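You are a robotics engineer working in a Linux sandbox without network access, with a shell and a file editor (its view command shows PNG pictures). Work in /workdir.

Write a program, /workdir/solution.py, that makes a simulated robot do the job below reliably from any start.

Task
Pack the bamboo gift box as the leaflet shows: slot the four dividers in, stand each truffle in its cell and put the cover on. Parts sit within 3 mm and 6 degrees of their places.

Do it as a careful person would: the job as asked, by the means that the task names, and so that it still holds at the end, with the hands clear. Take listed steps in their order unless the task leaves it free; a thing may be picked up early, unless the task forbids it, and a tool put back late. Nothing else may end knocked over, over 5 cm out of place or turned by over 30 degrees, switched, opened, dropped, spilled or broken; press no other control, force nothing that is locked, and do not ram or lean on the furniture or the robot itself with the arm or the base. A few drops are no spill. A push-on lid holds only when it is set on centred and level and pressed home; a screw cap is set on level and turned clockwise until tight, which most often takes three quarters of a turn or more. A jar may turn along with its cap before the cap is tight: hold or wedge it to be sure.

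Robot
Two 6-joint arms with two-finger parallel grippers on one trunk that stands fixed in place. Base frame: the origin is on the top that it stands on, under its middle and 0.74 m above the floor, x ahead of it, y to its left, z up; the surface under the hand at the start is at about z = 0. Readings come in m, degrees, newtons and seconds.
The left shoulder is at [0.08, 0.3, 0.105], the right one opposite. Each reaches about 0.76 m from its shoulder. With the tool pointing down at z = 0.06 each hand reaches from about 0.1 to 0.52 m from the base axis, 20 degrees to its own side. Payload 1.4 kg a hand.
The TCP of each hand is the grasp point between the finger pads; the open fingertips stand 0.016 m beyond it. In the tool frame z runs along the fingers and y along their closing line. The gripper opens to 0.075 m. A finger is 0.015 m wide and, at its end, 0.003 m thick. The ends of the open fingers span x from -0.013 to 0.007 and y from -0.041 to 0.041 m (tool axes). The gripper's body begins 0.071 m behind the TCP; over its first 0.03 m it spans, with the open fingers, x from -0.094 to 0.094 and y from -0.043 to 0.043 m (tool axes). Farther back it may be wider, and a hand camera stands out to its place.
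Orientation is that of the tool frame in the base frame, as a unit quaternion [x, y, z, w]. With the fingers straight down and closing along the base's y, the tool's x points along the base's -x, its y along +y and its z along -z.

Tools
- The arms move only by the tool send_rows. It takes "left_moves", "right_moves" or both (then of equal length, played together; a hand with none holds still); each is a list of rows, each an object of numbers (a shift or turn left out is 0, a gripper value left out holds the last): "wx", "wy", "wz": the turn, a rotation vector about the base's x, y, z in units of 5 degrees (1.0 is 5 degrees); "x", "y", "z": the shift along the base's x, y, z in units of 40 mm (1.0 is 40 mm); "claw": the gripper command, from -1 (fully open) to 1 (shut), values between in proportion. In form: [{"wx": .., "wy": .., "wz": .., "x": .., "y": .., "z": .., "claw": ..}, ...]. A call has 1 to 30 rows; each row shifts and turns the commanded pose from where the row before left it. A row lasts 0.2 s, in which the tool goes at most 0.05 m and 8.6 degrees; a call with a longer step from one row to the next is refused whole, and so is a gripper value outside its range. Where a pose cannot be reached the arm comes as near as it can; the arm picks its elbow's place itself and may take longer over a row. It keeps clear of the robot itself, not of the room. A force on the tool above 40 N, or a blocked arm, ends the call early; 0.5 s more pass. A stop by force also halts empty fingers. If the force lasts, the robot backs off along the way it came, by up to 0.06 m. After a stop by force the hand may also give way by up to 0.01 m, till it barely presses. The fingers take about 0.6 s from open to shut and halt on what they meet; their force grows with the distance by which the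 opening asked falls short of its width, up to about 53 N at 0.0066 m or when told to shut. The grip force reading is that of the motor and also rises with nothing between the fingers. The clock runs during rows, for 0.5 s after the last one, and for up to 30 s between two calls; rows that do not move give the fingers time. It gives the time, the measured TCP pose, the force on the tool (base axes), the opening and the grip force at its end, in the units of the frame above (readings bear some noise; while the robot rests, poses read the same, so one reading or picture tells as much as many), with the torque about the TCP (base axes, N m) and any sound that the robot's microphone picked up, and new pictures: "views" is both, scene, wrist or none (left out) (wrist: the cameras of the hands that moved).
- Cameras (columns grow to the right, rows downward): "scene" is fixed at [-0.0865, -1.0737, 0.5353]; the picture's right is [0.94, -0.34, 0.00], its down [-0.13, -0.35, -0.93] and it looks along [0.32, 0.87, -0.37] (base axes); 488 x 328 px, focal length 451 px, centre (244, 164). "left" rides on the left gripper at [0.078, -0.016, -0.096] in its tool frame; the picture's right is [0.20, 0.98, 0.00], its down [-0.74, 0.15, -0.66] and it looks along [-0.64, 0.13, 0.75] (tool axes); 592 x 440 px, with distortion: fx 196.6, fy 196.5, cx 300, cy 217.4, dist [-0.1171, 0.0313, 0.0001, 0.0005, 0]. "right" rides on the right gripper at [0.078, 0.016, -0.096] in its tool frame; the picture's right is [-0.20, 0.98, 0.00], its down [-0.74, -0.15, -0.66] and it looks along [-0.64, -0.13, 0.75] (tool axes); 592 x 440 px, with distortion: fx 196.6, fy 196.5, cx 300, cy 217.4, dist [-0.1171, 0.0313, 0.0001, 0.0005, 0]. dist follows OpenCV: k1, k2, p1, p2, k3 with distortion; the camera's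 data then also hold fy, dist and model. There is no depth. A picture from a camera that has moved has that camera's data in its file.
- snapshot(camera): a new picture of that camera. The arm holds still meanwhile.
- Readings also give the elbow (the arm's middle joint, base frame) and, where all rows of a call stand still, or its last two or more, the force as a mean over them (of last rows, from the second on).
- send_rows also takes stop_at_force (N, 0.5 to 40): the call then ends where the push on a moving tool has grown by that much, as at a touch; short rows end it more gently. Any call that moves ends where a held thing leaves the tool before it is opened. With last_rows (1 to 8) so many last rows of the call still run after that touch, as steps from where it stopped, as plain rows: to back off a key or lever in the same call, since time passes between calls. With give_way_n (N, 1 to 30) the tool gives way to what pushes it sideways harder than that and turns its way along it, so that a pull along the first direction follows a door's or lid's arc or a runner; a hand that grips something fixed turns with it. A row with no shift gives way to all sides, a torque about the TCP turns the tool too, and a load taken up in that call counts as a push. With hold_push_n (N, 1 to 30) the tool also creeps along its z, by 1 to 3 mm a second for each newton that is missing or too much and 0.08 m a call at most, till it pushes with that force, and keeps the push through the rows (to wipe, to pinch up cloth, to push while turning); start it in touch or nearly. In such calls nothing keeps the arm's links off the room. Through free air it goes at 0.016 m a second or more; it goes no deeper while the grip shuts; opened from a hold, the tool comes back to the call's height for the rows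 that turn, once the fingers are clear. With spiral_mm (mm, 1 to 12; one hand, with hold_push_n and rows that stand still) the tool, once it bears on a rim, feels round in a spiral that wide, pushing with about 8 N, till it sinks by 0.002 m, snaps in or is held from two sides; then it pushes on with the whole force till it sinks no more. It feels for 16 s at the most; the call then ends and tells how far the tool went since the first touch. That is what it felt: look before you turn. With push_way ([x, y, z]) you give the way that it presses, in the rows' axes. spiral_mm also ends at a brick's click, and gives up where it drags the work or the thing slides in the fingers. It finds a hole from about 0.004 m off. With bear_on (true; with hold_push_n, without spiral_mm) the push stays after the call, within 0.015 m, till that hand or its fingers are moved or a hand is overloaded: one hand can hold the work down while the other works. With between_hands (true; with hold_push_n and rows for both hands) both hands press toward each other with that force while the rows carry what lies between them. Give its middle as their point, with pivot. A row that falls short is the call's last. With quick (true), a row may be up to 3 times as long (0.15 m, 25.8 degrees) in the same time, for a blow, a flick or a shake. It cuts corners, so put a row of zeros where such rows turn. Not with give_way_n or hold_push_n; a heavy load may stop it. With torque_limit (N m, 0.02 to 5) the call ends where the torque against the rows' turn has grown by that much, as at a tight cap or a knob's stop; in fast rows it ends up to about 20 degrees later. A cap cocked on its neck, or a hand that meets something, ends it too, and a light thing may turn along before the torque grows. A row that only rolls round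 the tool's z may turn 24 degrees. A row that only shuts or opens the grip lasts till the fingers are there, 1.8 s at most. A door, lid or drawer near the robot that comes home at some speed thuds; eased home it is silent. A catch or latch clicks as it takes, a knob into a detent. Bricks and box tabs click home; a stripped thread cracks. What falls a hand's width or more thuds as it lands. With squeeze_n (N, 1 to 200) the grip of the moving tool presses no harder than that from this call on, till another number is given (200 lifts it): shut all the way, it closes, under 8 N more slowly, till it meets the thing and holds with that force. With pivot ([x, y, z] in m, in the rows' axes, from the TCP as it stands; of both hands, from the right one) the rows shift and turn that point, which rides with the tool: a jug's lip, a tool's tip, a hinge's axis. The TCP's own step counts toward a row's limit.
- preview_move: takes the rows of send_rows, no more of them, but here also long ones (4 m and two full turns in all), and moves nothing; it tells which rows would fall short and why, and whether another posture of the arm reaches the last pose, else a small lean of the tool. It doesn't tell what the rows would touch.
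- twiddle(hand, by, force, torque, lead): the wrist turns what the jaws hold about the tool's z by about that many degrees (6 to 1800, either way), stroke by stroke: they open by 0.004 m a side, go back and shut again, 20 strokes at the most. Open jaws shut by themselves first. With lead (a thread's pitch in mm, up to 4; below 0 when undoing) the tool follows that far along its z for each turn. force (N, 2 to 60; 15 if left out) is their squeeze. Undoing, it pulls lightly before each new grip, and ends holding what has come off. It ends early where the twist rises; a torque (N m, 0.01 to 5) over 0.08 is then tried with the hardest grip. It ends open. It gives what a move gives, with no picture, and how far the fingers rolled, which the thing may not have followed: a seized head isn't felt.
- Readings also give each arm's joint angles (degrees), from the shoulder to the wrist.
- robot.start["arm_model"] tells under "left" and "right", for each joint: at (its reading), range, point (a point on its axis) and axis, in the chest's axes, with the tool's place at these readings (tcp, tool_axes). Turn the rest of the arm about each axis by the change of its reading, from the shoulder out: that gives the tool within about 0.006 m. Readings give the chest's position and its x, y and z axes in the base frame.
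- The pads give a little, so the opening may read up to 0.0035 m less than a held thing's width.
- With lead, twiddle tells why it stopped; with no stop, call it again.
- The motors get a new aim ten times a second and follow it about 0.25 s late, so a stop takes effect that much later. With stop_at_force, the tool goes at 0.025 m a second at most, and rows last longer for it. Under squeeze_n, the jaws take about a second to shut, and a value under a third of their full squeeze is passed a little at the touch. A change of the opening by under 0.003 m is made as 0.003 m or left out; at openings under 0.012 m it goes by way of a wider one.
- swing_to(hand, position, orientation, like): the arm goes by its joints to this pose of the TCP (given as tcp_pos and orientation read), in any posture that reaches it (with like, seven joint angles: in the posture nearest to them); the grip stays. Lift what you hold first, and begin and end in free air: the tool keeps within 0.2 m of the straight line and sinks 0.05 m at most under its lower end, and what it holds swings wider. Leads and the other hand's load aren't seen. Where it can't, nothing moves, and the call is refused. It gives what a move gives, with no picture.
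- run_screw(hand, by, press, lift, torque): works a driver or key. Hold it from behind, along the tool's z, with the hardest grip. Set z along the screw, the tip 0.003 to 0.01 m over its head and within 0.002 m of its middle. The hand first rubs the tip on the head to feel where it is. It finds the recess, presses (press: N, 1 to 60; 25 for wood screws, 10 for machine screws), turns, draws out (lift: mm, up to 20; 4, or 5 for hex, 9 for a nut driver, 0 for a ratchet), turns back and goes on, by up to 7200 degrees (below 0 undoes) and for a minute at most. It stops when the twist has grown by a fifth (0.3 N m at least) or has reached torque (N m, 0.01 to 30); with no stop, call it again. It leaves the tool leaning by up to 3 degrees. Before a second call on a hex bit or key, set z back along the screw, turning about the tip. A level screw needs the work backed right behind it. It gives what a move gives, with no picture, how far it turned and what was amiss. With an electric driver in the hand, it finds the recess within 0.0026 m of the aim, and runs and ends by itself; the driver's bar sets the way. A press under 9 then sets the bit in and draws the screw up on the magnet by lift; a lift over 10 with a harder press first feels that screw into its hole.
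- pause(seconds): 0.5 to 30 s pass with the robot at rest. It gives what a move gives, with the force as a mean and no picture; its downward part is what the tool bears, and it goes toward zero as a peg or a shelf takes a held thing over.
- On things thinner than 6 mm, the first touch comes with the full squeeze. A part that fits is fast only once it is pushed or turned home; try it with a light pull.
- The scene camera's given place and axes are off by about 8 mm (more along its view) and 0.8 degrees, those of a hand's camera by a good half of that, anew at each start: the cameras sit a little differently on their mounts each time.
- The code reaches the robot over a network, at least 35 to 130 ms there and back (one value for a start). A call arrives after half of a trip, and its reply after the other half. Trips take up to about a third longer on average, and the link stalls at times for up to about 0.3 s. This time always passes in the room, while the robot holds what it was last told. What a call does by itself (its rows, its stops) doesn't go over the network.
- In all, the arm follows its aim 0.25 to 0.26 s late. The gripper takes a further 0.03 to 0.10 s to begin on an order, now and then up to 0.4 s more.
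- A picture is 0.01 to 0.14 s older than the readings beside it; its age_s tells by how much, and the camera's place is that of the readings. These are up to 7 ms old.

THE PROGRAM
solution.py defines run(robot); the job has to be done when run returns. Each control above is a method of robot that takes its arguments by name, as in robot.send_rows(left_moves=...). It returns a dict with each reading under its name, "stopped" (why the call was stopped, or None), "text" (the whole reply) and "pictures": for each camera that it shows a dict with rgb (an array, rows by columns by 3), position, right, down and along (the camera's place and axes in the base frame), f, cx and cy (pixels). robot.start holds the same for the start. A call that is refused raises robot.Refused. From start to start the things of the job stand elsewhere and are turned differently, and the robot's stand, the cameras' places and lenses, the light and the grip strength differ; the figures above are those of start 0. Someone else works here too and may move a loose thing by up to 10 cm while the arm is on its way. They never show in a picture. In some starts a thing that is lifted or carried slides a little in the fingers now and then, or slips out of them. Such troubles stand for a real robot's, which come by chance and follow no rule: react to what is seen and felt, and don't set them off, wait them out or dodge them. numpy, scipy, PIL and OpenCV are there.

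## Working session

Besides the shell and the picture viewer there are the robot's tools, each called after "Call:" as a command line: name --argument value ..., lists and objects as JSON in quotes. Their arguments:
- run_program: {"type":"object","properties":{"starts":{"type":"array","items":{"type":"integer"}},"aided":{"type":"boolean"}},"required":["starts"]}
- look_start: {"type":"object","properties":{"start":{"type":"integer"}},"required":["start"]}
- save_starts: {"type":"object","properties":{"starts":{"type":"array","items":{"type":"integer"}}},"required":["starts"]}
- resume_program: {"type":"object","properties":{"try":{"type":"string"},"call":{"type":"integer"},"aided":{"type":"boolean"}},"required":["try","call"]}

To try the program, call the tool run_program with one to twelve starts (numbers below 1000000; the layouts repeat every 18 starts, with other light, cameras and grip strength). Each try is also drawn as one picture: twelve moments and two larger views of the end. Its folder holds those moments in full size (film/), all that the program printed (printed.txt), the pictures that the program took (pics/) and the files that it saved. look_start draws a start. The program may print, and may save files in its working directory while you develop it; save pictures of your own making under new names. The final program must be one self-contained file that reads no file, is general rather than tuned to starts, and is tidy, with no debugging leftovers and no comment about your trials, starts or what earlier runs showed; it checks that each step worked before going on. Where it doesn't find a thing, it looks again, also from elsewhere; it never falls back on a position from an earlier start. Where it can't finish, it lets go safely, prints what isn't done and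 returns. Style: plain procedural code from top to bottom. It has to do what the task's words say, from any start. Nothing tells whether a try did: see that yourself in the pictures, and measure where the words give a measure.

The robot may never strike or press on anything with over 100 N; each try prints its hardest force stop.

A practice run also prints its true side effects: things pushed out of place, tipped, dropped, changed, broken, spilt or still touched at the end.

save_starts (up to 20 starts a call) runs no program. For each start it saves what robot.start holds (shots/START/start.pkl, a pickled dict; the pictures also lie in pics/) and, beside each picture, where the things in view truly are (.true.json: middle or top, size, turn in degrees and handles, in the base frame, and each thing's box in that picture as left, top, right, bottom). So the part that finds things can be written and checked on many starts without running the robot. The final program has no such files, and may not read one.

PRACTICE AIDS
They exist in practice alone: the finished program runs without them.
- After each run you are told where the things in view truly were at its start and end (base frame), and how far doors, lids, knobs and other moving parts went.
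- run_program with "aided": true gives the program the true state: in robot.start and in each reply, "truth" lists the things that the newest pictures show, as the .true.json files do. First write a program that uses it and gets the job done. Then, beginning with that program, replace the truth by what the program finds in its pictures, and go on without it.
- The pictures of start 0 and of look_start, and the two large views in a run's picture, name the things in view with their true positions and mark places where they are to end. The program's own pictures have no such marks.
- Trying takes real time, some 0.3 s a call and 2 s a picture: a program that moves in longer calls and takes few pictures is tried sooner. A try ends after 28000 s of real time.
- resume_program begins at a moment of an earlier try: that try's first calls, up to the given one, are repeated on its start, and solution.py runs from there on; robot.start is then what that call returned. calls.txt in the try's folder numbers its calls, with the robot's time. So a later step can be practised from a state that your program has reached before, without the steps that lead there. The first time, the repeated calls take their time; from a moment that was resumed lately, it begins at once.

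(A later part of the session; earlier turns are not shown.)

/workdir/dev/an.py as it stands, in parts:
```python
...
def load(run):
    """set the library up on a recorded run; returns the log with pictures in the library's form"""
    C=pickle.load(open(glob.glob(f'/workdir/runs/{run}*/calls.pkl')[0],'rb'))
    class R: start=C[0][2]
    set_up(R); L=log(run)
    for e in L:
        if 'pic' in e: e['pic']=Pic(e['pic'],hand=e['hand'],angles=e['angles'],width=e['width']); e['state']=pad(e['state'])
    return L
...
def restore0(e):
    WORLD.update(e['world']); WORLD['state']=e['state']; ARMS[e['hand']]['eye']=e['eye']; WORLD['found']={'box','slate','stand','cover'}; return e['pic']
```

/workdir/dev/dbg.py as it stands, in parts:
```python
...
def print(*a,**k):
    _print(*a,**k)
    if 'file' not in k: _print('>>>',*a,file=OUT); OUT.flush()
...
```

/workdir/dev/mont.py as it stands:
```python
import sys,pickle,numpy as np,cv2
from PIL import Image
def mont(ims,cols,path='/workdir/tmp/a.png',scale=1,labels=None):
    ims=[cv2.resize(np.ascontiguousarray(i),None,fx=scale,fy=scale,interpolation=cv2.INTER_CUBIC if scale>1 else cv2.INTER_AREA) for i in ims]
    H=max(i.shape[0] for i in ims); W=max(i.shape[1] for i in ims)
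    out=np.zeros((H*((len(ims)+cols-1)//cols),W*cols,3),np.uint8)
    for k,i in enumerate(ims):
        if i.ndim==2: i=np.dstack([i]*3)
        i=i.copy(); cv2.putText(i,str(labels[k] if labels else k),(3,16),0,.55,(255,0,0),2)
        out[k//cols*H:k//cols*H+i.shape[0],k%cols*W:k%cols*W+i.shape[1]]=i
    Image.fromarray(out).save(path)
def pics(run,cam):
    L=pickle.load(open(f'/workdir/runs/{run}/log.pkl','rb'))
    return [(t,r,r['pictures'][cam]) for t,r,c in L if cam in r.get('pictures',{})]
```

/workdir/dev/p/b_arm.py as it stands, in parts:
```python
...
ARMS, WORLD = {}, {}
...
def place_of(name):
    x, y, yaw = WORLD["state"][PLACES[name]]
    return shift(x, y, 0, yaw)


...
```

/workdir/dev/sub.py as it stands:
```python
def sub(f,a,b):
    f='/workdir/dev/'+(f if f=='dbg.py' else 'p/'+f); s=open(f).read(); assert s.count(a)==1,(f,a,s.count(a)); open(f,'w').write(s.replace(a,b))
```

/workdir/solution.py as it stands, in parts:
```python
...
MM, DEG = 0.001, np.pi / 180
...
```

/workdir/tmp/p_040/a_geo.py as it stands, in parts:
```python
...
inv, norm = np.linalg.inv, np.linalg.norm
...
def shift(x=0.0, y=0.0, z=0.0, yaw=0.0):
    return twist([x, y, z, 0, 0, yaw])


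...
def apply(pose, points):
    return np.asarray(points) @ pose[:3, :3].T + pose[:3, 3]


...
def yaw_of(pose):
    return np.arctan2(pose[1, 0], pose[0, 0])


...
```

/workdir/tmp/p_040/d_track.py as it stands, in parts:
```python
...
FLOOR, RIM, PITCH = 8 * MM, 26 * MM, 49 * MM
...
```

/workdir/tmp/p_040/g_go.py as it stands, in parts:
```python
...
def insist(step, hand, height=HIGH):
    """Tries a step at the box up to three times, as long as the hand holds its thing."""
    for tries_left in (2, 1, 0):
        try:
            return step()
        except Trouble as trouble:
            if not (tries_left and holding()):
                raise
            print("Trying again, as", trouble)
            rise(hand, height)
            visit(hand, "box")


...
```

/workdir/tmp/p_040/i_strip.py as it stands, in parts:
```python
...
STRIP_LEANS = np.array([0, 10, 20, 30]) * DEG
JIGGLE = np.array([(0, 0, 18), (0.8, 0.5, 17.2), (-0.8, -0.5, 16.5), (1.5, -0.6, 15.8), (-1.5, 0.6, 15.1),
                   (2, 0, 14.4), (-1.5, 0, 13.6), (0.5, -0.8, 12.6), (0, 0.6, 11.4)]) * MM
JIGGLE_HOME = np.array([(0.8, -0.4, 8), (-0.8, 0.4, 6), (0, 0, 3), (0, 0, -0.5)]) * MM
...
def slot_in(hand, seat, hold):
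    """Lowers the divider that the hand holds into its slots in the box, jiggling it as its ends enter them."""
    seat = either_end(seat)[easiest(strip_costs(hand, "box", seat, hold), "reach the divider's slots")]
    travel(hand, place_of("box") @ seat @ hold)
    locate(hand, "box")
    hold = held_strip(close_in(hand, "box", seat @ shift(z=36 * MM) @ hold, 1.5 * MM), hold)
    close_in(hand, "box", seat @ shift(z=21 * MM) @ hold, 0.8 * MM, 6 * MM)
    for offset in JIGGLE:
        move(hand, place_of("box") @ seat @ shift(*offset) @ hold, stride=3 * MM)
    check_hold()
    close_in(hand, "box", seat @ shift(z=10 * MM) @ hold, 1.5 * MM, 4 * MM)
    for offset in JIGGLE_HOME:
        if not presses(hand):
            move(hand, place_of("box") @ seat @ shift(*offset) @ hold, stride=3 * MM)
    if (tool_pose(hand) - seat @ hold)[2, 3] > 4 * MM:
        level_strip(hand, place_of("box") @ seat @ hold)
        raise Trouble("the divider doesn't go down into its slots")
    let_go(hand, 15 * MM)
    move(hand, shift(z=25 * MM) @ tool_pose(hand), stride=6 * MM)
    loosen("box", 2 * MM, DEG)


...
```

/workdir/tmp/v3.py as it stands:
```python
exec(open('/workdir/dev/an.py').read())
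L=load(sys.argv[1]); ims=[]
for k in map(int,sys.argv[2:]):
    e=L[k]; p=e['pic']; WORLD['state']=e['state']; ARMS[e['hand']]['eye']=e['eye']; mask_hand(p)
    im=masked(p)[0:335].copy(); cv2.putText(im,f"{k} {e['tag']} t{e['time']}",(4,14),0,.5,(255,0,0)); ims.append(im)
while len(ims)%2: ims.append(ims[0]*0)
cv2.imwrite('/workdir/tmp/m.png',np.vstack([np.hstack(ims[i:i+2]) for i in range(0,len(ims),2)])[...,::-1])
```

```bash
cd /workdir; cat > tmp/t9.py <<'E'
exec(open('/workdir/dev/an.py').read())
import re
for run in sys.argv[1:]:
    L=load(run); T=open(glob.glob(f'/workdir/runs/{run}*')[0]+'/trace.txt').read(); out=[]
    for m in re.finditer(r'held_strip pic(\d+) \[(.*?)\](?s:(.*?))slot_in',T):
        k=int(re.findall(r'pic(\d+)',m[3])[-1]); e=L[k]; restore0(e); n=WORLD['slotted']
        b=[t for t in e['truth'] if 'gift' in t['name']][0]; d=max([t for t in e['truth'] if 'ivider' in t['name']],key=lambda t:t['centre'][2])
        B=shift(*b['centre'][:2],0,yaw_of(place_of('box'))); seat=B@shift(yaw=n//2*np.pi/2)@shift(0,(n%2-.5)*PITCH,RIM)
        if seat[:2,0]@e['tool'][:2,0]>0: seat=seat@shift(yaw=np.pi)
        h=np.array(m[2].split(),float)
        out.append(f"{n}: {(apply(inv(seat),d['centre'])*1e3-[0,0,12]).round(1)} t{d['tilt']} h{h[0]},{h[1]}")
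    print(run[4:],*out,sep=' | ')
E
python tmp/t9.py 038_start3 038_start4 039_start0 039_start1 039_start2 039_start5 040_start6 040_start7 040_start8 040_start9 040_start10 040_start11; python tmp/v3.py 040_start7 46 47 53 59
```

```text
start3 | 0: [-0.4  0.5 -2. ] t1 h-0.7,-0.6 | 1: [-0.5  0.5 -0. ] t0 h-0.5,-0.8 | 2: [-0.7 -0.5  1. ] t180 h0.3,-1.0 | 3: [-2.4 -0.5 -1. ] t180 h-0.2,-0.9
start4 | 0: [-0.5  0.5 -0. ] t0 h-0.3,-0.6 | 1: [-0.6 -0.5  1. ] t0 h-0.3,-0.6 | 2: [-0.5  0.5  1. ] t180 h-0.3,-0.5 | 3: [-0.5 -0.5  1. ] t180 h-1.0,-0.6
start0 | 0: [-1.1 -0.5 -0. ] t1 h-0.5,-0.8 | 1: [0.1 0.5 1. ] t1 h-0.2,-0.8 | 2: [-0.9 -0.4  1. ] t180 h-0.5,-0.8 | 3: [-1.1 -0.5 -1. ] t179 h0.3,-0.6
start1 | 0: [ 0.5  0.5 -2. ] t0 h-1.5,-0.1 | 1: [-2.5  1.4 -1. ] t0 h-0.2,-0.4 | 2: [-1.4 -0.5  1. ] t180 h-0.3,-0.5 | 3: [-0.6 -0.6 -0. ] t180 h-0.5,-0.6
start2 | 0: [ 1.2 -0.2 -1. ] t0 h-0.5,-0.5 | 1: [ 0.   0.8 -0. ] t1 h-0.7,-0.5 | 2: [ 0.2  0.8 -0. ] t179 h-0.5,-0.4 | 3: [-0.8  0.5 -0. ] t179 h-0.2,-0.4
start5 | 0: [-1.1 -0.2 -0. ] t0 h-0.3,-0.6 | 1: [-1.2 -0.2  1. ] t1 h0.0,-0.8 | 2: [-0.3 -0.5 -0. ] t180 h-0.5,-0.6 | 3: [-1.  -0.2 -1. ] t179 h-1.5,-0.6
start6 | 0: [-0.8  0.5 -0. ] t0 h-1.2,-0.8 | 1: [-1.2 -1.5 -1. ] t0 h-1.0,-0.8 | 2: [-1.2 -0.5 -0. ] t180 h-0.8,-0.9 | 3: [-0.7  0.5 -0. ] t180 h-0.5,-0.9
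start7 | 0: [-1.6 -0.5  1. ] t0 h-1.0,-0.9 | 1: [ 0.6 -1.5 -0. ] t0 h-0.8,-0.8 | 2: [-0.4  0.5 -3. ] t180 h-0.5,-0.5 | 3: [-0.6  1.5 -2. ] t180 h-1.0,-0.6 | 3: [-1.7  0.5 -4. ] t180 h-1.0,-0.5 | 3: [-0.7 -0.5 -3. ] t180 h-1.0,-0.5
start8 | 0: [0.6 0.5 1. ] t0 h-0.2,-0.4 | 1: [-0.7  0.5 -0. ] t1 h-0.2,-0.2 | 2: [-0.6 -0.5  1. ] t180 h0.0,-0.2 | 3: [ 1.6 -0.4 -0. ] t179 h-0.5,-0.4
start9 | 0: [ 0.4  0.4 -0. ] t1 h0.0,-0.4 | 1: [-0.3  0.6  1. ] t1 h-1.0,-0.5 | 2: [-1.3  0.6  1. ] t179 h-0.3,-0.5 | 3: [-0.7  0.5  0. ] t179 h0.0,-0.5
start10 | 0: [-2.1 -1.6 -1. ] t0 h-0.5,-0.8 | 1: [-1.5 -0.8  1. ] t0 h-0.7,-0.6 | 2: [-0.1  1.  -4. ] t180 h0.0,-0.4 | 3: [ 0.4 -0.  -2. ] t180 h-0.5,-0.4
start11 | 0: [-0.5 -0.   0. ] t0 h-1.0,-0.4 | 1: [-0.5 -0.2  1. ] t0 h-0.2,-0.4 | 2: [-0.6  0.8 -0. ] t180 h-1.2,-0.4 | 3: [-0.7  1.   0. ] t180 h-0.2,-0.2
```

View /workdir/tmp/m.png

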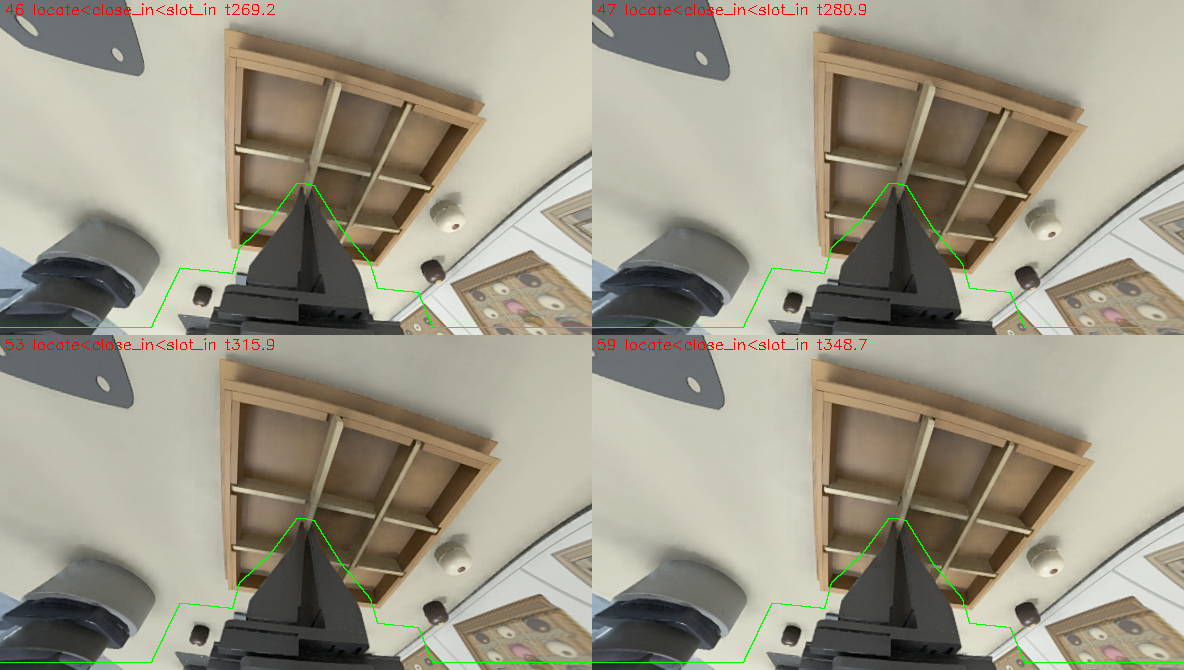

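```bash
cd /workdir; python - <<'E'
import json,glob
for f in sorted(glob.glob('shots/[0-3]/pics/*left.true.json'))[:4]:
    T=json.load(open(f)); T=T if isinstance(T,list) else T.get('things',T)
    print([(t['name'],t['size']) for t in T if 'ivider' in t['name'] or 'gift' in t['name']][:3])
E
grep -n STRIP_HALF dev/p/*; python - <<'E'
import re,glob,numpy as np
exec(open('/workdir/dev/an.py').read())
A=[]
for run in '038_start3 038_start4 039_start0 039_start1 039_start2 039_start5 040_start6 040_start7 040_start8 040_start9 040_start10 040_start11'.split():
    L=load(run); e=[e for e in L if e['world']['slotted']==3][-1]; restore0(e)
    b=[t for t in e['truth'] if 'gift' in t['name']][0]; B=shift(*b['centre'][:2],0,yaw_of(place_of('box')))
    for t in e['truth']:
        if 'ivider' in t['name'] and 'stand' not in t['name']:
            q=apply(inv(B),t['centre'])[:2]*1e3; q=q[np.argsort(abs(q))]; A.append([q[0],abs(q[1])-24.5])
A=np.array(A); print(np.sort(A[:,0]),np.sort(A[:,1]))
E
```

```text
[('bamboo gift box', [0.176, 0.176, 0.026]), ('notched divider', [0.151, 0.003, 0.018]), ('notched divider', [0.151, 0.003, 0.018])]
[('bamboo gift box', [0.176, 0.176, 0.026]), ('notched divider', [0.151, 0.003, 0.018]), ('notched divider', [0.151, 0.003, 0.018])]
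[('bamboo gift box', [0.176, 0.176, 0.026]), ('notched divider', [0.151, 0.003, 0.018]), ('notched divider', [0.151, 0.003, 0.018])]
[('bamboo gift box', [0.176, 0.176, 0.026]), ('notched divider', [0.151, 0.003, 0.018]), ('notched divider', [0.151, 0.003, 0.018])]
dev/p/d_track.py:9:STRIP_HALF, STRIP_HEIGHT = 75.5 * MM, 18 * MM
dev/p/i_strip.py:34:    colours, _, places = from_above(picture, camera, 0, (-STRIP_HALF, 0), 30 * MM, cell)
dev/p/i_strip.py:35:    corners = np.array([(x, y, z) for x in (-STRIP_HALF, 0) for y in (-1.5 * MM, 1.5 * MM) for z in (0, -STRIP_HEIGHT)])
dev/p/i_strip.py:44:    return shift(-along_it, -0.5 * aside, 0, 0.35 * aside / STRIP_HALF) @ hold
[-1.2 -0.8 -0.7 -0.6 -0.6 -0.5 -0.4 -0.4 -0.4 -0.3 -0.3 -0.3 -0.3 -0.3 -0.1 -0.   0.1  0.1  0.2  0.2  0.3  0.3  0.3  0.3  0.3  0.3  0.3  0.3  0.4  0.4  0.4  0.5  0.5  0.5  0.6  0.6  0.6  0.7  0.7
  0.7  0.7  0.7  0.8  0.9  1.   1.1  1.1  1.3] [-1.  -0.7 -0.5 -0.5 -0.5 -0.5 -0.5 -0.5 -0.5 -0.5 -0.5 -0.5 -0.5 -0.5 -0.5 -0.5 -0.5 -0.4 -0.4 -0.4 -0.3 -0.2 -0.2 -0.2 -0.1  0.   0.   0.   0.2  0.5  0.5  0.5  0.5  0.5  0.5  0.5  0.5  0.5  0.5
  0.5  0.5  0.5  0.5  0.6  0.6  0.6  1.   1.1]
```

```bash
cd /workdir; n=$(grep -n 'Trying again' runs/040_start7/trace.txt | head -1 | cut -d: -f1); sed -n "$((n+49)),$((n+64))p" runs/040_start7/trace.txt | cut -c1-150; n=$(grep -n 'Starting' runs/040_start6/trace.txt | head -1 | cut -d: -f1); sed -n "$((n-14)),$((n+26))p" runs/040_start6/trace.txt | cut -c1-190
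```

```text
t346.6 c235 slot_in left x1 to [200.8 150.5  42.6] miss [ 0.3  0.4 -0.8  0.1 -0.1 -0.3] F[-2.3, 2.7, -1.1] w2.2/54.1  
t347.6 c236 slot_in left x1 to [202.2 151.   41.4] miss [ 0.6 -0.   0.1 -0.3  0.3  0.2] F[-0.5, -0.9, -0.4] w2.2/53.9  
t348.7 c237 close_in left x1 to [201.6 151.   40. ] miss [ 0.3 -0.2 -0.1 -0.   0.4  0.2] F[0.4, -3.1, 2.1] w2.2/53.8  
   track n16 pic59 sup 0.80 innov [ 0.1  0.4 -0.   0.1 -0.  -0.1]
t350.4 c239 slot_in left x1 to [201.2 150.4  38. ] miss [-0.   0.1 -0.3 -0.3  0.1  0.2] F[0.0, -0.4, 2.0] w2.2/54.2  
t351.5 c240 slot_in left x1 to [202.1 152.   36. ] miss [ 1.6  0.7  0.4 -0.1  0.3  0.1] F[1.5, -1.8, 6.7] w2.2/53.9  
t352.8 c241 slot_in left x1 to [201.6 151.2  33. ] miss [0.4 0.2 0.8 0.1 0.4 0.1] F[-0.3, 0.6, 7.5] w2.2/54.6  
t354.0 c242 slot_in left x1 to [201.6 151.2  29.5] miss [0.2 0.4 2.9 0.2 0.1 0.1] F[0.4, -1.4, 18.0] w2.2/53.9  
t355.1 c243 grip left 15 -> 15.1 force 0.1
t357.0 c244 slot_in left x1 to [201.9 154.   54.4] miss [-3.5  1.4 -1.2 -0.2 -1.1 -0.1] F[-0.8, -0.5, -2.5] w15.1/0.0  
t358.3 c245 rise left x1 to [200.5 157.5  80. ] miss [-2.5  0.8 -0.7 -0.2 -0.4 -0. ] F[-0.6, -0.1, -2.6] w15.1/0.1  
t361.5 c246 swing left x1 to [202.1 147.2  86. ] miss [ 2.4 -1.8 -0.1  0.7  0.4 -0.6] F[-0.9, 0.2, -1.9] w15.1/0.2  
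   track n16 pic60 sup 0.76 innov [-0.3 -0.4  0.1 -0.3  0.1  0.1]
   strip_rise pic60 [1.9 1.4]
t365.7 c248 swing left x1 to [220.7 491.5 120. ] miss [-1.7 -2.6  0.3  1.1 -0.2 -0. ] F[-1.8, -3.7, -1.4] w15.1/0.0  
t369.6 c249 swing right x1 to [ 230.2 -187.2  100. ] miss [ 0.7 -1.7  0.2  0.6  0.2 -0.2] F[-3.4, -0.5, -1.6] w74.9/0.1  
t1086.6 c786 swing right x1 to [ 220.7 -491.6  120. ] miss [ 2.   2.1 -0.2 -0.3 -0.2  0.7] F[2.9, -2.7, 1.1] w30.8/0.0  
t1089.4 c787 swing left x1 to [470.1 390.6 125. ] miss [-0.2  0.6  5.  -0.1  0.1 -0.4] F[-7.2, -1.4, -1.9] w31.4/0.0  
   track n4 pic206 sup 0.98 innov [-1.2  1.4 -0.7 -0.1  0.1  0.3]
t1091.6 c789 swing left x1 to [525.8 400.3 110. ] miss [-0.9 -0.8  3.9 -0.4 -0.4  0.1] F[-8.5, -0.6, -3.1] w31.4/0.0  
t1093.5 c790 grip left 41 -> 41.2 force 0.0
t1098.7 c795 close_in left x5 to [525.8 400.3  94.5] miss [-1.2 -1.4 -1.4  0.2 -0.4  0. ] F[4.2, 0.7, 1.1] w41.2/0.1  
   track n4 pic207 sup 0.81 innov [-0.3  0.6 -0.9 -0.1 -0.   0.1]
t1104.1 c801 close_in left x5 to [525.8 400.8  94.5] miss [ 0.8  0.  -0.2  0.  -0.   0. ] F[-6.1, -0.7, -1.8] w41.2/0.0  
   track n4 pic208 sup 0.80 innov [ 0.6 -0.2 -0.7 -0.1 -0.1  0. ]
t1107.4 c804 close_in left x2 to [535.9 405.3  61.2] miss [ 0.9  0.3  0.5 -0.1  0.2 -0.1] F[2.8, 0.3, 1.1] w41.2/0.1  
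   track n4 pic209 sup 0.77 innov [ 0.5 -0.3 -0.7 -0.   0.  -0. ]
t1109.5 c806 grip left 0 -> 22.4 force 23.9
t1112.6 c808 rise left x2 to [537.2 405.4 125. ] miss [ 0.9  0.8  0.   0.   0.4 -0.1] F[-4.9, -1.0, -2.7] w0.0/23.6  
t1115.3 c809 lift_cover left x1 to [333.4 360.3 125. ] miss [ 2.5  0.9  0.5 -0.3  0.5  0.5] F[3.9, 1.4, 1.6] w0.0/22.9  
>>> Starting a step afresh, as the cover isn't between the fingers
t1121.2 c817 grip left 15 -> 15.1 force 0.0
t1122.9 c818 swing left x1 to [469.9 391.4 125. ] miss [ 0.8 -0.5 -0.9  0.3  0.3  0. ] F[-7.5, -1.7, -3.1] w15.1/0.2  
   track n4 pic211 sup 0.94 innov [ 1.4  1.9 -0.2  0.  -0.   0.1]
t1125.0 c820 swing left x1 to [527.4 401.3 110. ] miss [-1.6 -0.1  0.2 -0.4 -0.7 -0.4] F[-8.3, -1.0, -2.8] w15.1/0.0  
t1126.8 c821 grip left 41 -> 40.9 force 0.1
t1128.1 c822 close_in left x1 to [527.4 401.3  94.5] miss [-1.2  0.8  0.7 -0.1 -0.7  0.2] F[6.4, 1.6, 2.2] w40.9/0.0  
   track n4 pic212 sup 0.80 innov [ 2.1 -0.2 -0.2  0.1 -0.1 -0.1]
t1129.4 c824 close_in left x1 to [528.3 400.8  94.5] miss [-0.   0.4  0.7 -0.1 -0.2  0.2] F[-5.3, -0.9, -1.9] w40.9/0.2  
   track n4 pic213 sup 0.80 innov [ 1.8  0.2  0.3  0.2 -0.1 -0.2]
t1136.0 c830 close_in left x5 to [539.  405.   61.2] miss [ 1.  -0.8  0.4  0.1  0.2 -0. ] F[-0.3, -0.4, 0.6] w40.9/0.1  
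   track n4 pic214 sup 0.78 innov [-0.6  1.4 -0.5  0.   0.   0.3]
t1138.3 c833 close_in left x2 to [539.1 405.8  61.2] miss [ 0.5 -0.1  0.2  0.   0.1 -0.1] F[-2.1, -0.3, -0.3] w40.9/0.2  
   track n4 pic215 sup 0.78 innov [-0.2  0.6 -0.7 -0.   0.   0.1]
t1140.4 c835 grip left 0 -> 22.4 force 23.9
t1142.1 c836 rise left x1 to [540.1 406.4 125. ] miss [-1.8 -0.4 -3.3  0.3 -0.6 -0. ] F[5.3, 1.4, -0.5] w22.4/24.0  
t1144.7 c837 lift_cover left x1 to [333.4 360.5 125. ] miss [ 0.2  2.2 -0.9 -0.1  0.3  0.3] F[3.4, 2.0, -1.3] w22.4/23.4  
   track n4 pic216 sup 0.77 innov [-0.8 -0.3 -1.8  0.2  0.  -0.2]
t1148.3 c839 swing left x1 to [313.1  65.3 125. ] miss [ 0.1 -0.3  1.7  0.1 -0.4  0. ] F[-3.8, 3.4, -4.3] w22.4/24.0  
   track n26 pic217 sup 0.61 innov [ 0.1 -0.8  0.5 -0.1 -0.1 -0.1]
   track n4 pic217 sup 0.76 innov [ 0.1  0.7 -0.3 -0.2 -0.3  0. ]
t1150.3 c841 close_in left x1 to [312.1  64.8 116.4] miss [-0.3 -0.   0.2 -0.1 -0.4  0.2] F[5.1, -3.2, -0.2] w22.4/23.6  
   track n26 pic218 sup 0.56 innov [-0.1 -0.6  1.2 -0.1 -0.2 -0.1]
   track n4 pic218 sup 0.88 innov [-0.  -0.7  0.1  0.1  0.  -0. ]
t1153.6 c844 close_in left x2 to [312.6  64.5 101.3] miss [-0.5  0.  -0.6 -0.  -0.1  0. ] F[4.8, -3.4, -1.1] w22.4/23.4  
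   track n26 pic219 sup 0.55 innov [ 0.4 -0.1  0.9 -0.1 -0.1 -0. ]
   track n4 pic219 sup 0.86 innov [-0.  -0.1  0.1 -0.1  0.   0. ]
```

```bash
cd /workdir/dev; python - <<'E'
from sub import sub
sub('i_strip.py','''JIGGLE = np.array([(0, 0, 18), (0.8, 0.5, 17.2), (-0.8, -0.5, 16.5), (1.5, -0.6, 15.8), (-1.5, 0.6, 15.1),
                   (2, 0, 14.4), (-1.5, 0, 13.6), (0.5, -0.8, 12.6), (0, 0.6, 11.4)]) * MM''',
'''JIGGLE = np.array([(0, 0, 21), (0.8, -0.5, 20.3), (-0.8, 0.5, 19.7), (1.3, 0.6, 19.1), (-1.3, -0.6, 18.5), (0, 0, 17.9),
                   (0.8, 0.5, 17.2), (-0.8, -0.5, 16.5), (1.5, -0.8, 15.8), (-1.5, 0.8, 15.1), (2, 0, 14.4), (-1.8, 0, 13.6),
                   (0.5, -1.2, 12.6), (0, 1, 11.4)]) * MM''')
sub('i_strip.py','shift(z=21 * MM) @ hold, 0.8','shift(z=23 * MM) @ hold, 0.8')
sub('i_strip.py','return shift(-along_it, -0.5','return shift(0.5 * MM - along_it, -0.5')
sub('i_strip.py','seat @ hold)[2, 3] > 4 * MM','seat @ hold)[2, 3] > 6.5 * MM')
sub('g_go.py','''up to three times''','''up to five times''')
sub('g_go.py','''in (2, 1, 0):''','''in (4, 3, 2, 1, 0):''')
E
./mk dbg e8; cd ..; python -c "import ast;ast.parse(open('solution.py').read())"
```

```text
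(no output)
```

Call:
run_program --starts '[9,12,13,14,15,16,17]' --aided true

```text
start 9: the program ran to its end; ended at 3861 s after 2615 calls; force stops 0; side effects: none; picture: runs/041_start9/film.png
truly, at the start (base frame, m): 
truly, at the end (base frame, m): bamboo gift box middle [0.348, 0.122, 0.013], turned -85.0 degrees; notched divider middle [0.35, 0.098, 0.017], turned 5.0 degrees; notched divider middle [0.346, 0.147, 0.017], turned 5.0 degrees; notched divider middle [0.324, 0.12, 0.017], turned -85.0 degrees; notched divider middle [0.373, 0.124, 0.017], turned -85.0 degrees; dark chocolate truffle middle [0.4, 0.078, 0.022], turned -169.0 degrees; dark chocolate truffle middle [0.305, 0.068, 0.022], turned -111.0 degrees; dark chocolate truffle middle [0.394, 0.175, 0.022], turned -128.0 degrees; dark chocolate truffle middle [0.295, 0.168, 0.022], turned -3.0 degrees; white chocolate truffle middle [0.354, 0.073, 0.022], turned 52.0 degrees; white chocolate truffle middle [0.343, 0.171, 0.022], turned 142.0 degrees; white chocolate truffle middle [0.299, 0.119, 0.022], turned 146.0 degrees; white chocolate truffle middle [0.397, 0.126, 0.022], turned -150.0 degrees; pink chocolate truffle middle [0.347, 0.123, 0.022], turned -167.0 degrees; clear box cover middle [0.495, 0.527, 0.03], turned -120.0 degrees; divider stand middle [0.226, 0.337, 0.01], turned -74.0 degrees
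Giving up, as a step has failed too often
Not done: 0 of the dividers, 1 of the truffles and the cover.
done 4 8 off calls 2616 pics 794 cpu 807

start 12: the program ran to its end; ended at 1444 s after 1058 calls; force stops 0; side effects: none; picture: runs/041_start12/film.png
truly, at the start (base frame, m): bamboo gift box middle [0.248, 0.07, 0.013], turned -170.0 degrees; notched divider middle [0.192, 0.301, 0.021], turned -78.0 degrees; notched divider middle [0.228, 0.309, 0.021], turned -78.0 degrees; notched divider middle [0.263, 0.316, 0.021], turned -78.0 degrees; notched divider middle [0.298, 0.323, 0.021], turned -78.0 degrees; dark chocolate truffle middle [0.187, -0.164, 0.014], turned -163.0 degrees; dark chocolate truffle middle [0.394, 0.168, 0.014], turned 41.0 degrees; dark chocolate truffle middle [0.309, -0.305, 0.014], turned -18.0 degrees; dark chocolate truffle middle [0.467, -0.075, 0.014], turned -68.0 degrees; white chocolate truffle middle [0.335, -0.367, 0.014], turned 82.0 degrees; white chocolate truffle middle [0.468, -0.126, 0.014], turned 82.0 degrees; white chocolate truffle middle [0.438, 0.081, 0.014], turned 125.0 degrees; white chocolate truffle middle [0.17, -0.082, 0.014], turned 127.0 degrees; pink chocolate truffle middle [0.339, -0.198, 0.02], turned -156.0 degrees; clear box cover middle [0.573, 0.37, 0.03], turned 131.0 degrees; divider stand middle [0.245, 0.312, 0.01], turned -78.0 degrees
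truly, at the end (base frame, m): bamboo gift box middle [0.248, 0.07, 0.013], turned -170.0 degrees; notched divider middle [0.244, 0.094, 0.017], turned 10.0 degrees; notched divider middle [0.252, 0.046, 0.017], turned 10.0 degrees; notched divider middle [0.272, 0.074, 0.017], turned -80.0 degrees; notched divider middle [0.224, 0.066, 0.017], turned -80.0 degrees; dark chocolate truffle middle [0.304, 0.03, 0.022], turned 163.0 degrees; dark chocolate truffle middle [0.288, 0.126, 0.022], turned -23.0 degrees; dark chocolate truffle middle [0.209, 0.012, 0.022], turned 83.0 degrees; dark chocolate truffle middle [0.192, 0.109, 0.022], turned -12.0 degrees; white chocolate truffle middle [0.257, 0.023, 0.022], turned -74.0 degrees; white chocolate truffle middle [0.24, 0.119, 0.022], turned 180.0 degrees; white chocolate truffle middle [0.297, 0.077, 0.022], turned 76.0 degrees; white chocolate truffle middle [0.2, 0.061, 0.022], turned 117.0 degrees; pink chocolate truffle middle [0.248, 0.071, 0.022], turned -159.0 degrees; clear box cover middle [0.247, 0.069, 0.038], turned 100.0 degrees; divider stand middle [0.25, 0.313, 0.01], turned -78.0 degrees
Trying again, as the divider doesn't go down into its slots
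Starting a step afresh, as the right hand met something
Starting a step afresh, as the truffle isn't between the fingers
Starting a step afresh, as a white truffle has moved
Starting a step afresh, as a white truffle isn't where it was
The box is packed.
done 4 9 home calls 1059 pics 264 cpu 265

start 13: the program ran to its end; ended at 1006 s after 801 calls; force stops 0; side effects: none; picture: runs/041_start13/film.png
truly, at the start (base frame, m): bamboo gift box middle [0.326, 0.064, 0.013], turned -96.0 degrees; notched divider middle [0.202, 0.315, 0.021], turned -109.0 degrees; notched divider middle [0.236, 0.304, 0.021], turned -109.0 degrees; notched divider middle [0.27, 0.292, 0.021], turned -109.0 degrees; notched divider middle [0.304, 0.28, 0.021], turned -109.0 degrees; dark chocolate truffle middle [0.47, -0.04, 0.014], turned 95.0 degrees; dark chocolate truffle middle [0.339, -0.288, 0.014], turned 41.0 degrees; dark chocolate truffle middle [0.105, -0.082, 0.014], turned 112.0 degrees; dark chocolate truffle middle [0.458, -0.245, 0.014], turned 167.0 degrees; white chocolate truffle middle [0.161, 0.117, 0.014], turned 43.0 degrees; white chocolate truffle middle [0.456, -0.121, 0.014], turned -67.0 degrees; white chocolate truffle middle [0.164, -0.034, 0.014], turned -38.0 degrees; white chocolate truffle middle [0.154, -0.143, 0.014], turned -148.0 degrees; pink chocolate truffle middle [0.364, -0.16, 0.02], turned -20.0 degrees; clear box cover middle [0.525, 0.363, 0.03], turned -75.0 degrees; divider stand middle [0.253, 0.298, 0.01], turned -109.0 degrees
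truly, at the end (base frame, m): bamboo gift box middle [0.326, 0.064, 0.013], turned -96.0 degrees; notched divider middle [0.323, 0.04, 0.017], turned 175.0 degrees; notched divider middle [0.328, 0.089, 0.017], turned 175.0 degrees; notched divider middle [0.301, 0.067, 0.017], turned 85.0 degrees; notched divider middle [0.35, 0.062, 0.017], turned 85.0 degrees; dark chocolate truffle middle [0.38, 0.109, 0.022], turned 129.0 degrees; dark chocolate truffle middle [0.272, 0.02, 0.022], turned 66.0 degrees; dark chocolate truffle middle [0.282, 0.118, 0.022], turned -149.0 degrees; dark chocolate truffle middle [0.371, 0.01, 0.022], turned 146.0 degrees; white chocolate truffle middle [0.375, 0.059, 0.022], turned 7.0 degrees; white chocolate truffle middle [0.321, 0.015, 0.022], turned 16.0 degrees; white chocolate truffle middle [0.277, 0.07, 0.022], turned 31.0 degrees; white chocolate truffle middle [0.329, 0.114, 0.022], turned 3.0 degrees; pink chocolate truffle middle [0.326, 0.066, 0.022], turned -53.0 degrees; clear box cover middle [0.327, 0.065, 0.038], turned -96.0 degrees; divider stand middle [0.255, 0.297, 0.01], turned -109.0 degrees
Trying again, as the divider doesn't go down into its slots
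Starting a step afresh, as a white truffle has moved
The box is packed.
done 4 9 home calls 802 pics 209 cpu 193

start 14: the program ran to its end; ended at 1090 s after 860 calls; force stops 0; side effects: none; picture: runs/041_start14/film.png
truly, at the start (base frame, m): bamboo gift box middle [0.313, 0.065, 0.013], turned -86.0 degrees; notched divider middle [0.198, 0.329, 0.021], turned -118.0 degrees; notched divider middle [0.23, 0.312, 0.021], turned -118.0 degrees; notched divider middle [0.262, 0.295, 0.021], turned -118.0 degrees; notched divider middle [0.293, 0.278, 0.021], turned -118.0 degrees; dark chocolate truffle middle [0.108, 0.043, 0.014], turned -106.0 degrees; dark chocolate truffle middle [0.286, -0.132, 0.02], turned 5.0 degrees; dark chocolate truffle middle [0.474, -0.288, 0.014], turned 102.0 degrees; dark chocolate truffle middle [0.392, -0.063, 0.017], turned 16.0 degrees; white chocolate truffle middle [0.166, -0.159, 0.014], turned -74.0 degrees; white chocolate truffle middle [0.163, 0.046, 0.014], turned -76.0 degrees; white chocolate truffle middle [0.138, -0.101, 0.014], turned 97.0 degrees; white chocolate truffle middle [0.478, -0.151, 0.014], turned -34.0 degrees; pink chocolate truffle middle [0.279, -0.058, 0.017], turned -81.0 degrees; clear box cover middle [0.594, 0.328, 0.03], turned 92.0 degrees; slate board middle [0.336, -0.167, 0.003], turned -91.0 degrees
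truly, at the end (base frame, m): bamboo gift box middle [0.313, 0.065, 0.013], turned -85.0 degrees; notched divider middle [0.315, 0.041, 0.017], turned -175.0 degrees; notched divider middle [0.311, 0.09, 0.017], turned -175.0 degrees; notched divider middle [0.338, 0.068, 0.017], turned 95.0 degrees; notched divider middle [0.289, 0.064, 0.017], turned 95.0 degrees; dark chocolate truffle middle [0.262, 0.108, 0.022], turned -116.0 degrees; dark chocolate truffle middle [0.269, 0.011, 0.022], turned 71.0 degrees; dark chocolate truffle middle [0.357, 0.12, 0.022], turned -126.0 degrees; dark chocolate truffle middle [0.365, 0.023, 0.022], turned -65.0 degrees; white chocolate truffle middle [0.318, 0.015, 0.022], turned -40.0 degrees; white chocolate truffle middle [0.309, 0.114, 0.022], turned -10.0 degrees; white chocolate truffle middle [0.362, 0.071, 0.022], turned 147.0 degrees; white chocolate truffle middle [0.265, 0.06, 0.022], turned -30.0 degrees; pink chocolate truffle middle [0.315, 0.067, 0.022], turned -155.0 degrees; clear box cover middle [0.314, 0.065, 0.038], turned 5.0 degrees; divider stand middle [0.247, 0.303, 0.01], turned -118.0 degrees
Starting a step afresh, as a dark truffle has moved
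The box is packed.
done 4 9 home calls 861 pics 216 cpu 205

start 15: the program ran to its end; ended at 892 s after 702 calls; force stops 0; side effects: none; picture: runs/041_start15/film.png
truly, at the start (base frame, m): bamboo gift box middle [0.239, -0.013, 0.013], turned 179.0 degrees; notched divider middle [0.153, 0.199, 0.021], turned -96.0 degrees; notched divider middle [0.188, 0.194, 0.021], turned -96.0 degrees; notched divider middle [0.224, 0.19, 0.021], turned -96.0 degrees; notched divider middle [0.26, 0.186, 0.021], turned -96.0 degrees; dark chocolate truffle middle [0.243, -0.346, 0.02], turned 174.0 degrees; dark chocolate truffle middle [0.382, -0.145, 0.014], turned -146.0 degrees; dark chocolate truffle middle [0.097, -0.148, 0.014], turned 123.0 degrees; dark chocolate truffle middle [0.425, -0.453, 0.014], turned -151.0 degrees; white chocolate truffle middle [0.452, -0.263, 0.014], turned -119.0 degrees; white chocolate truffle middle [0.166, -0.173, 0.014], turned -122.0 degrees; white chocolate truffle middle [0.169, -0.278, 0.014], turned 38.0 degrees; white chocolate truffle middle [0.384, -0.246, 0.02], turned 133.0 degrees; pink chocolate truffle middle [0.448, -0.013, 0.014], turned 113.0 degrees; clear box cover middle [0.547, 0.346, 0.03], turned -158.0 degrees; slate board middle [0.333, -0.27, 0.003], turned -90.0 degrees
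truly, at the end (base frame, m): bamboo gift box middle [0.239, -0.013, 0.013], turned 179.0 degrees; notched divider middle [0.238, -0.037, 0.017], turned -1.0 degrees; notched divider middle [0.239, 0.012, 0.017], turned -1.0 degrees; notched divider middle [0.263, -0.012, 0.017], turned -91.0 degrees; notched divider middle [0.214, -0.013, 0.017], turned -91.0 degrees; dark chocolate truffle middle [0.287, -0.062, 0.022], turned -81.0 degrees; dark chocolate truffle middle [0.289, 0.037, 0.022], turned -117.0 degrees; dark chocolate truffle middle [0.191, 0.037, 0.022], turned 137.0 degrees; dark chocolate truffle middle [0.19, -0.06, 0.022], turned -46.0 degrees; white chocolate truffle middle [0.189, -0.013, 0.022], turned -105.0 degrees; white chocolate truffle middle [0.238, 0.037, 0.022], turned -76.0 degrees; white chocolate truffle middle [0.238, -0.06, 0.022], turned 142.0 degrees; white chocolate truffle middle [0.287, -0.014, 0.022], turned -152.0 degrees; pink chocolate truffle middle [0.239, -0.013, 0.022], turned 158.0 degrees; clear box cover middle [0.24, -0.013, 0.038], turned 179.0 degrees; slate board middle [0.333, -0.27, 0.003], turned -90.0 degrees
The box is packed.
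done 4 9 home calls 703 pics 197 cpu 185

start 16: the program ran to its end; ended at 1091 s after 863 calls; force stops 0; side effects: none; picture: runs/041_start16/film.png
truly, at the start (base frame, m): 
truly, at the end (base frame, m): 
The box is packed.
done 4 9 home calls 864 pics 223 cpu 185

start 17: the program ran to its end; ended at 901 s after 702 calls; force stops 0; side effects: none; picture: runs/041_start17/film.png
truly, at the start (base frame, m): bamboo gift box middle [0.314, 0.063, 0.013], turned -90.0 degrees; notched divider middle [0.218, 0.286, 0.021], turned -73.0 degrees; notched divider middle [0.253, 0.297, 0.021], turned -73.0 degrees; notched divider middle [0.287, 0.307, 0.021], turned -73.0 degrees; notched divider middle [0.321, 0.318, 0.021], turned -73.0 degrees; dark chocolate truffle middle [0.467, -0.128, 0.014], turned 132.0 degrees; dark chocolate truffle middle [0.137, -0.246, 0.014], turned -58.0 degrees; dark chocolate truffle middle [0.335, -0.13, 0.02], turned 6.0 degrees; dark chocolate truffle middle [0.473, -0.238, 0.014], turned 56.0 degrees; white chocolate truffle middle [0.154, -0.01, 0.014], turned 16.0 degrees; white chocolate truffle middle [0.483, 0.063, 0.014], turned 162.0 degrees; white chocolate truffle middle [0.311, -0.062, 0.014], turned -119.0 degrees; white chocolate truffle middle [0.067, -0.121, 0.014], turned -55.0 degrees; pink chocolate truffle middle [0.136, -0.102, 0.014], turned 125.0 degrees; clear box cover middle [0.55, 0.316, 0.03], turned 113.0 degrees; slate board middle [0.325, -0.198, 0.003], turned -92.0 degrees
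truly, at the end (base frame, m): bamboo gift box middle [0.315, 0.064, 0.013], turned -90.0 degrees; notched divider middle [0.315, 0.039, 0.017], turned 0.0 degrees; notched divider middle [0.315, 0.088, 0.017], turned 0.0 degrees; notched divider middle [0.339, 0.064, 0.017], turned -90.0 degrees; notched divider middle [0.29, 0.063, 0.017], turned -90.0 degrees; dark chocolate truffle middle [0.364, 0.114, 0.022], turned -62.0 degrees; dark chocolate truffle middle [0.267, 0.013, 0.022], turned 33.0 degrees; dark chocolate truffle middle [0.265, 0.113, 0.022], turned 158.0 degrees; dark chocolate truffle middle [0.362, 0.015, 0.022], turned -17.0 degrees; white chocolate truffle middle [0.364, 0.064, 0.022], turned 92.0 degrees; white chocolate truffle middle [0.314, 0.113, 0.022], turned -167.0 degrees; white chocolate truffle middle [0.265, 0.063, 0.022], turned -134.0 degrees; white chocolate truffle middle [0.314, 0.015, 0.022], turned -114.0 degrees; pink chocolate truffle middle [0.313, 0.064, 0.022], turned 170.0 degrees; clear box cover middle [0.314, 0.064, 0.038], turned 90.0 degrees; divider stand middle [0.274, 0.303, 0.01], turned -74.0 degrees
The box is packed.
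done 4 9 home calls 703 pics 186 cpu 177
```

```bash
cd /workdir; python dev/score.py 041; grep -E 'in_cell \(|release' runs/041_start9/trace.txt | cut -c1-160 | sed -n '17,50p'
```

```text
041_start12 worst [1.7 1.4 1.3] n 9 releases 12 asides 0 gripmax 2.8 hold 0.5 3.1 Fmax 18 OOR 0 None 4 lowsup 6 x5 5
041_start13 worst [2.5 2.  1.4] n 9 releases 11 asides 0 gripmax 2.5 hold 1.2 3.1 Fmax 18 OOR 0 None 4 lowsup 6 x5 10
041_start14 worst [2.8 2.8 2.6] n 9 releases 13 asides 0 gripmax 2.7 hold 0.6 3.2 Fmax 11 OOR 0 None 3 lowsup 2 x5 4
041_start15 worst [2.1 2.  1.9] n 9 releases 11 asides 0 gripmax 2.8 hold 0.8 3.2 Fmax 11 OOR 0 None 0 lowsup 5 x5 3
041_start16 worst [2.9 1.4 1.1] n 9 releases 13 asides 0 gripmax 3.2 hold 0.6 3.5 Fmax 13 OOR 0 None 2 lowsup 2 x5 1
041_start17 worst [2.2 2.  2. ] n 9 releases 11 asides 0 gripmax 2.7 hold 1.1 3.9 Fmax 10 OOR 0 None 0 lowsup 3 x5 3
041_start9 worst [1.8 1.7 1.5] n 9 releases 40 asides 0 gripmax 3.0 hold 0.5 3.5 Fmax 10 OOR 0 None 35 lowsup 0 x5 6
   release right (-1, 1) tool-goal [ 0.5  0.6 -0.2] allowed 1.2 xaxis [-0.  -0.9 -0.5] true [ 1.  -0.6 -0. ] tilt 0
   in_cell (-1, 1) pic150 off inf [ 2.5  6.9 -1. ] true [ 1.  -0.6 -0. ] tilt 0
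   release left (-1, 1) tool-goal [0.5 0.5 1.1] allowed 1.6 xaxis [-1.  0. -0.] true [2.2 1.3 1. ] tilt 1
   in_cell (-1, 1) pic165 off 2.7 [ 2.5  1.  -0. ] true [ 3.2  1.2 -0. ] tilt 0
   release left (-1, 1) tool-goal [-0.4  0.6  0.5] allowed 1.2 xaxis [-1.  0. -0.] true [ 0.2  1.4 -0. ] tilt 0
   in_cell (-1, 1) pic174 off 1.2 [ 0.3  1.1 -0. ] true [ 0.2  1.4 -0. ] tilt 0
   release left (1, 0) tool-goal [-0.2 -0.1  1.1] allowed 1.4 xaxis [-0.9  0.  -0.5] true [0.2 0.7 0. ] tilt 0
   in_cell (1, 0) pic191 off inf [ 1.4  3.8 -1. ] true [ 0.2  0.7 -0. ] tilt 0
   release left (1, 0) tool-goal [0.  0.6 0.5] allowed 1.2 xaxis [-1.  0. -0.] true [ 2.3  1.5 -0. ] tilt 0
   in_cell (1, 0) pic201 off 3.1 [ 3.   0.8 -0. ] true [ 3.3  1.4 -0. ] tilt 0
   release left (1, 0) tool-goal [-0.9 -0.6  0.9] allowed 1.2 xaxis [ 0.  1. -0.] true [ 0.2 -0.3 -0. ] tilt 0
   in_cell (1, 0) pic210 off 0.5 [-0.1 -0.5 -0. ] true [ 0.2 -0.3  0. ] tilt 0
   release left (1, 1) tool-goal [-0.9  0.   0.9] allowed 1.2 xaxis [-1.   0.  -0.3] true [-3.5  0.2 -0. ] tilt 0
   in_cell (1, 1) pic222 off 1.3 [-1.2  0.5 -0. ] true [-3.5  0.2  0. ] tilt 0
   release left (0, 1) tool-goal [-0.8 -0.1  0.8] allowed 1.2 xaxis [-1.   0.  -0.3] true [-0.7  0.2 -0. ] tilt 0
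   in_cell (0, 1) pic232 off 0.6 [-0.6  0.2  0. ] true [-0.7  0.2 -0. ] tilt 0
   in_cell (-1, -1) pic233 off 1.1 [ 0.6 -0.9  0. ] true [ 1.5 -1.  -0. ] tilt 0
   in_cell (-1, 0) pic233 off 1.6 [-0.3  1.5 -0. ] true [-0.1  1.3 -0. ] tilt 0
   in_cell (-1, 1) pic233 off 0.7 [ 0.3  0.7 -0. ] true [ 0.2  1.4 -0. ] tilt 0
   in_cell (0, -1) pic233 off 1.3 [ 1.2  0.4 -0. ] true [ 1.7 -0.3 -0. ] tilt 0
   in_cell (0, 0) pic233 off 1.9 [-1.4  1.2 -0. ] true [-0.9  1.1 -0. ] tilt 0
   in_cell (0, 1) pic233 off 0.7 [-0.2  0.6 -0. ] true [-0.7  0.2 -0. ] tilt 0
   in_cell (1, -1) pic233 off inf [-4.1  8.1 -1. ] true [-1.   0.6 -0. ] tilt 0
   in_cell (1, 0) pic233 off 0.4 [ 0.1 -0.4  0. ] true [ 0.2 -0.3 -0. ] tilt 0
   in_cell (1, 1) pic233 off 3.2 [-3.1  0.7 -0. ] true [-3.5  0.2 -0. ] tilt 0
   in_cell (-1, -1) pic234 off 1.6 [ 1.3 -0.9 -0. ] true [ 1.5 -1.  -0. ] tilt 0
   in_cell (-1, 0) pic234 off 1.4 [-0.5  1.3 -0. ] true [-0.1  1.3 -0. ] tilt 0
   in_cell (-1, 1) pic234 off 0.9 [-0.   0.9 -0. ] true [ 0.2  1.4 -0. ] tilt 0
   in_cell (0, -1) pic234 off inf [ 2.8  1.8 -1. ] true [ 1.7 -0.3 -0. ] tilt 0
   in_cell (0, 0) pic234 off 1.9 [-0.6  1.8  0. ] true [-0.9  1.1 -0. ] tilt 0
   in_cell (0, 1) pic234 off inf None true [-0.7  0.2 -0. ] tilt 0
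   in_cell (1, -1) pic234 off inf [ 7.  -9.1 -1. ] true [-1.   0.6 -0. ] tilt 0
   in_cell (1, 0) pic234 off 11.2 [ 8.1  7.8 -0. ] true [ 0.2 -0.3 -0. ] tilt 0
   in_cell (1, 1) pic234 off 3.1 [-3.   0.5 -0. ] true [-3.5  0.2 -0. ] tilt 0
```

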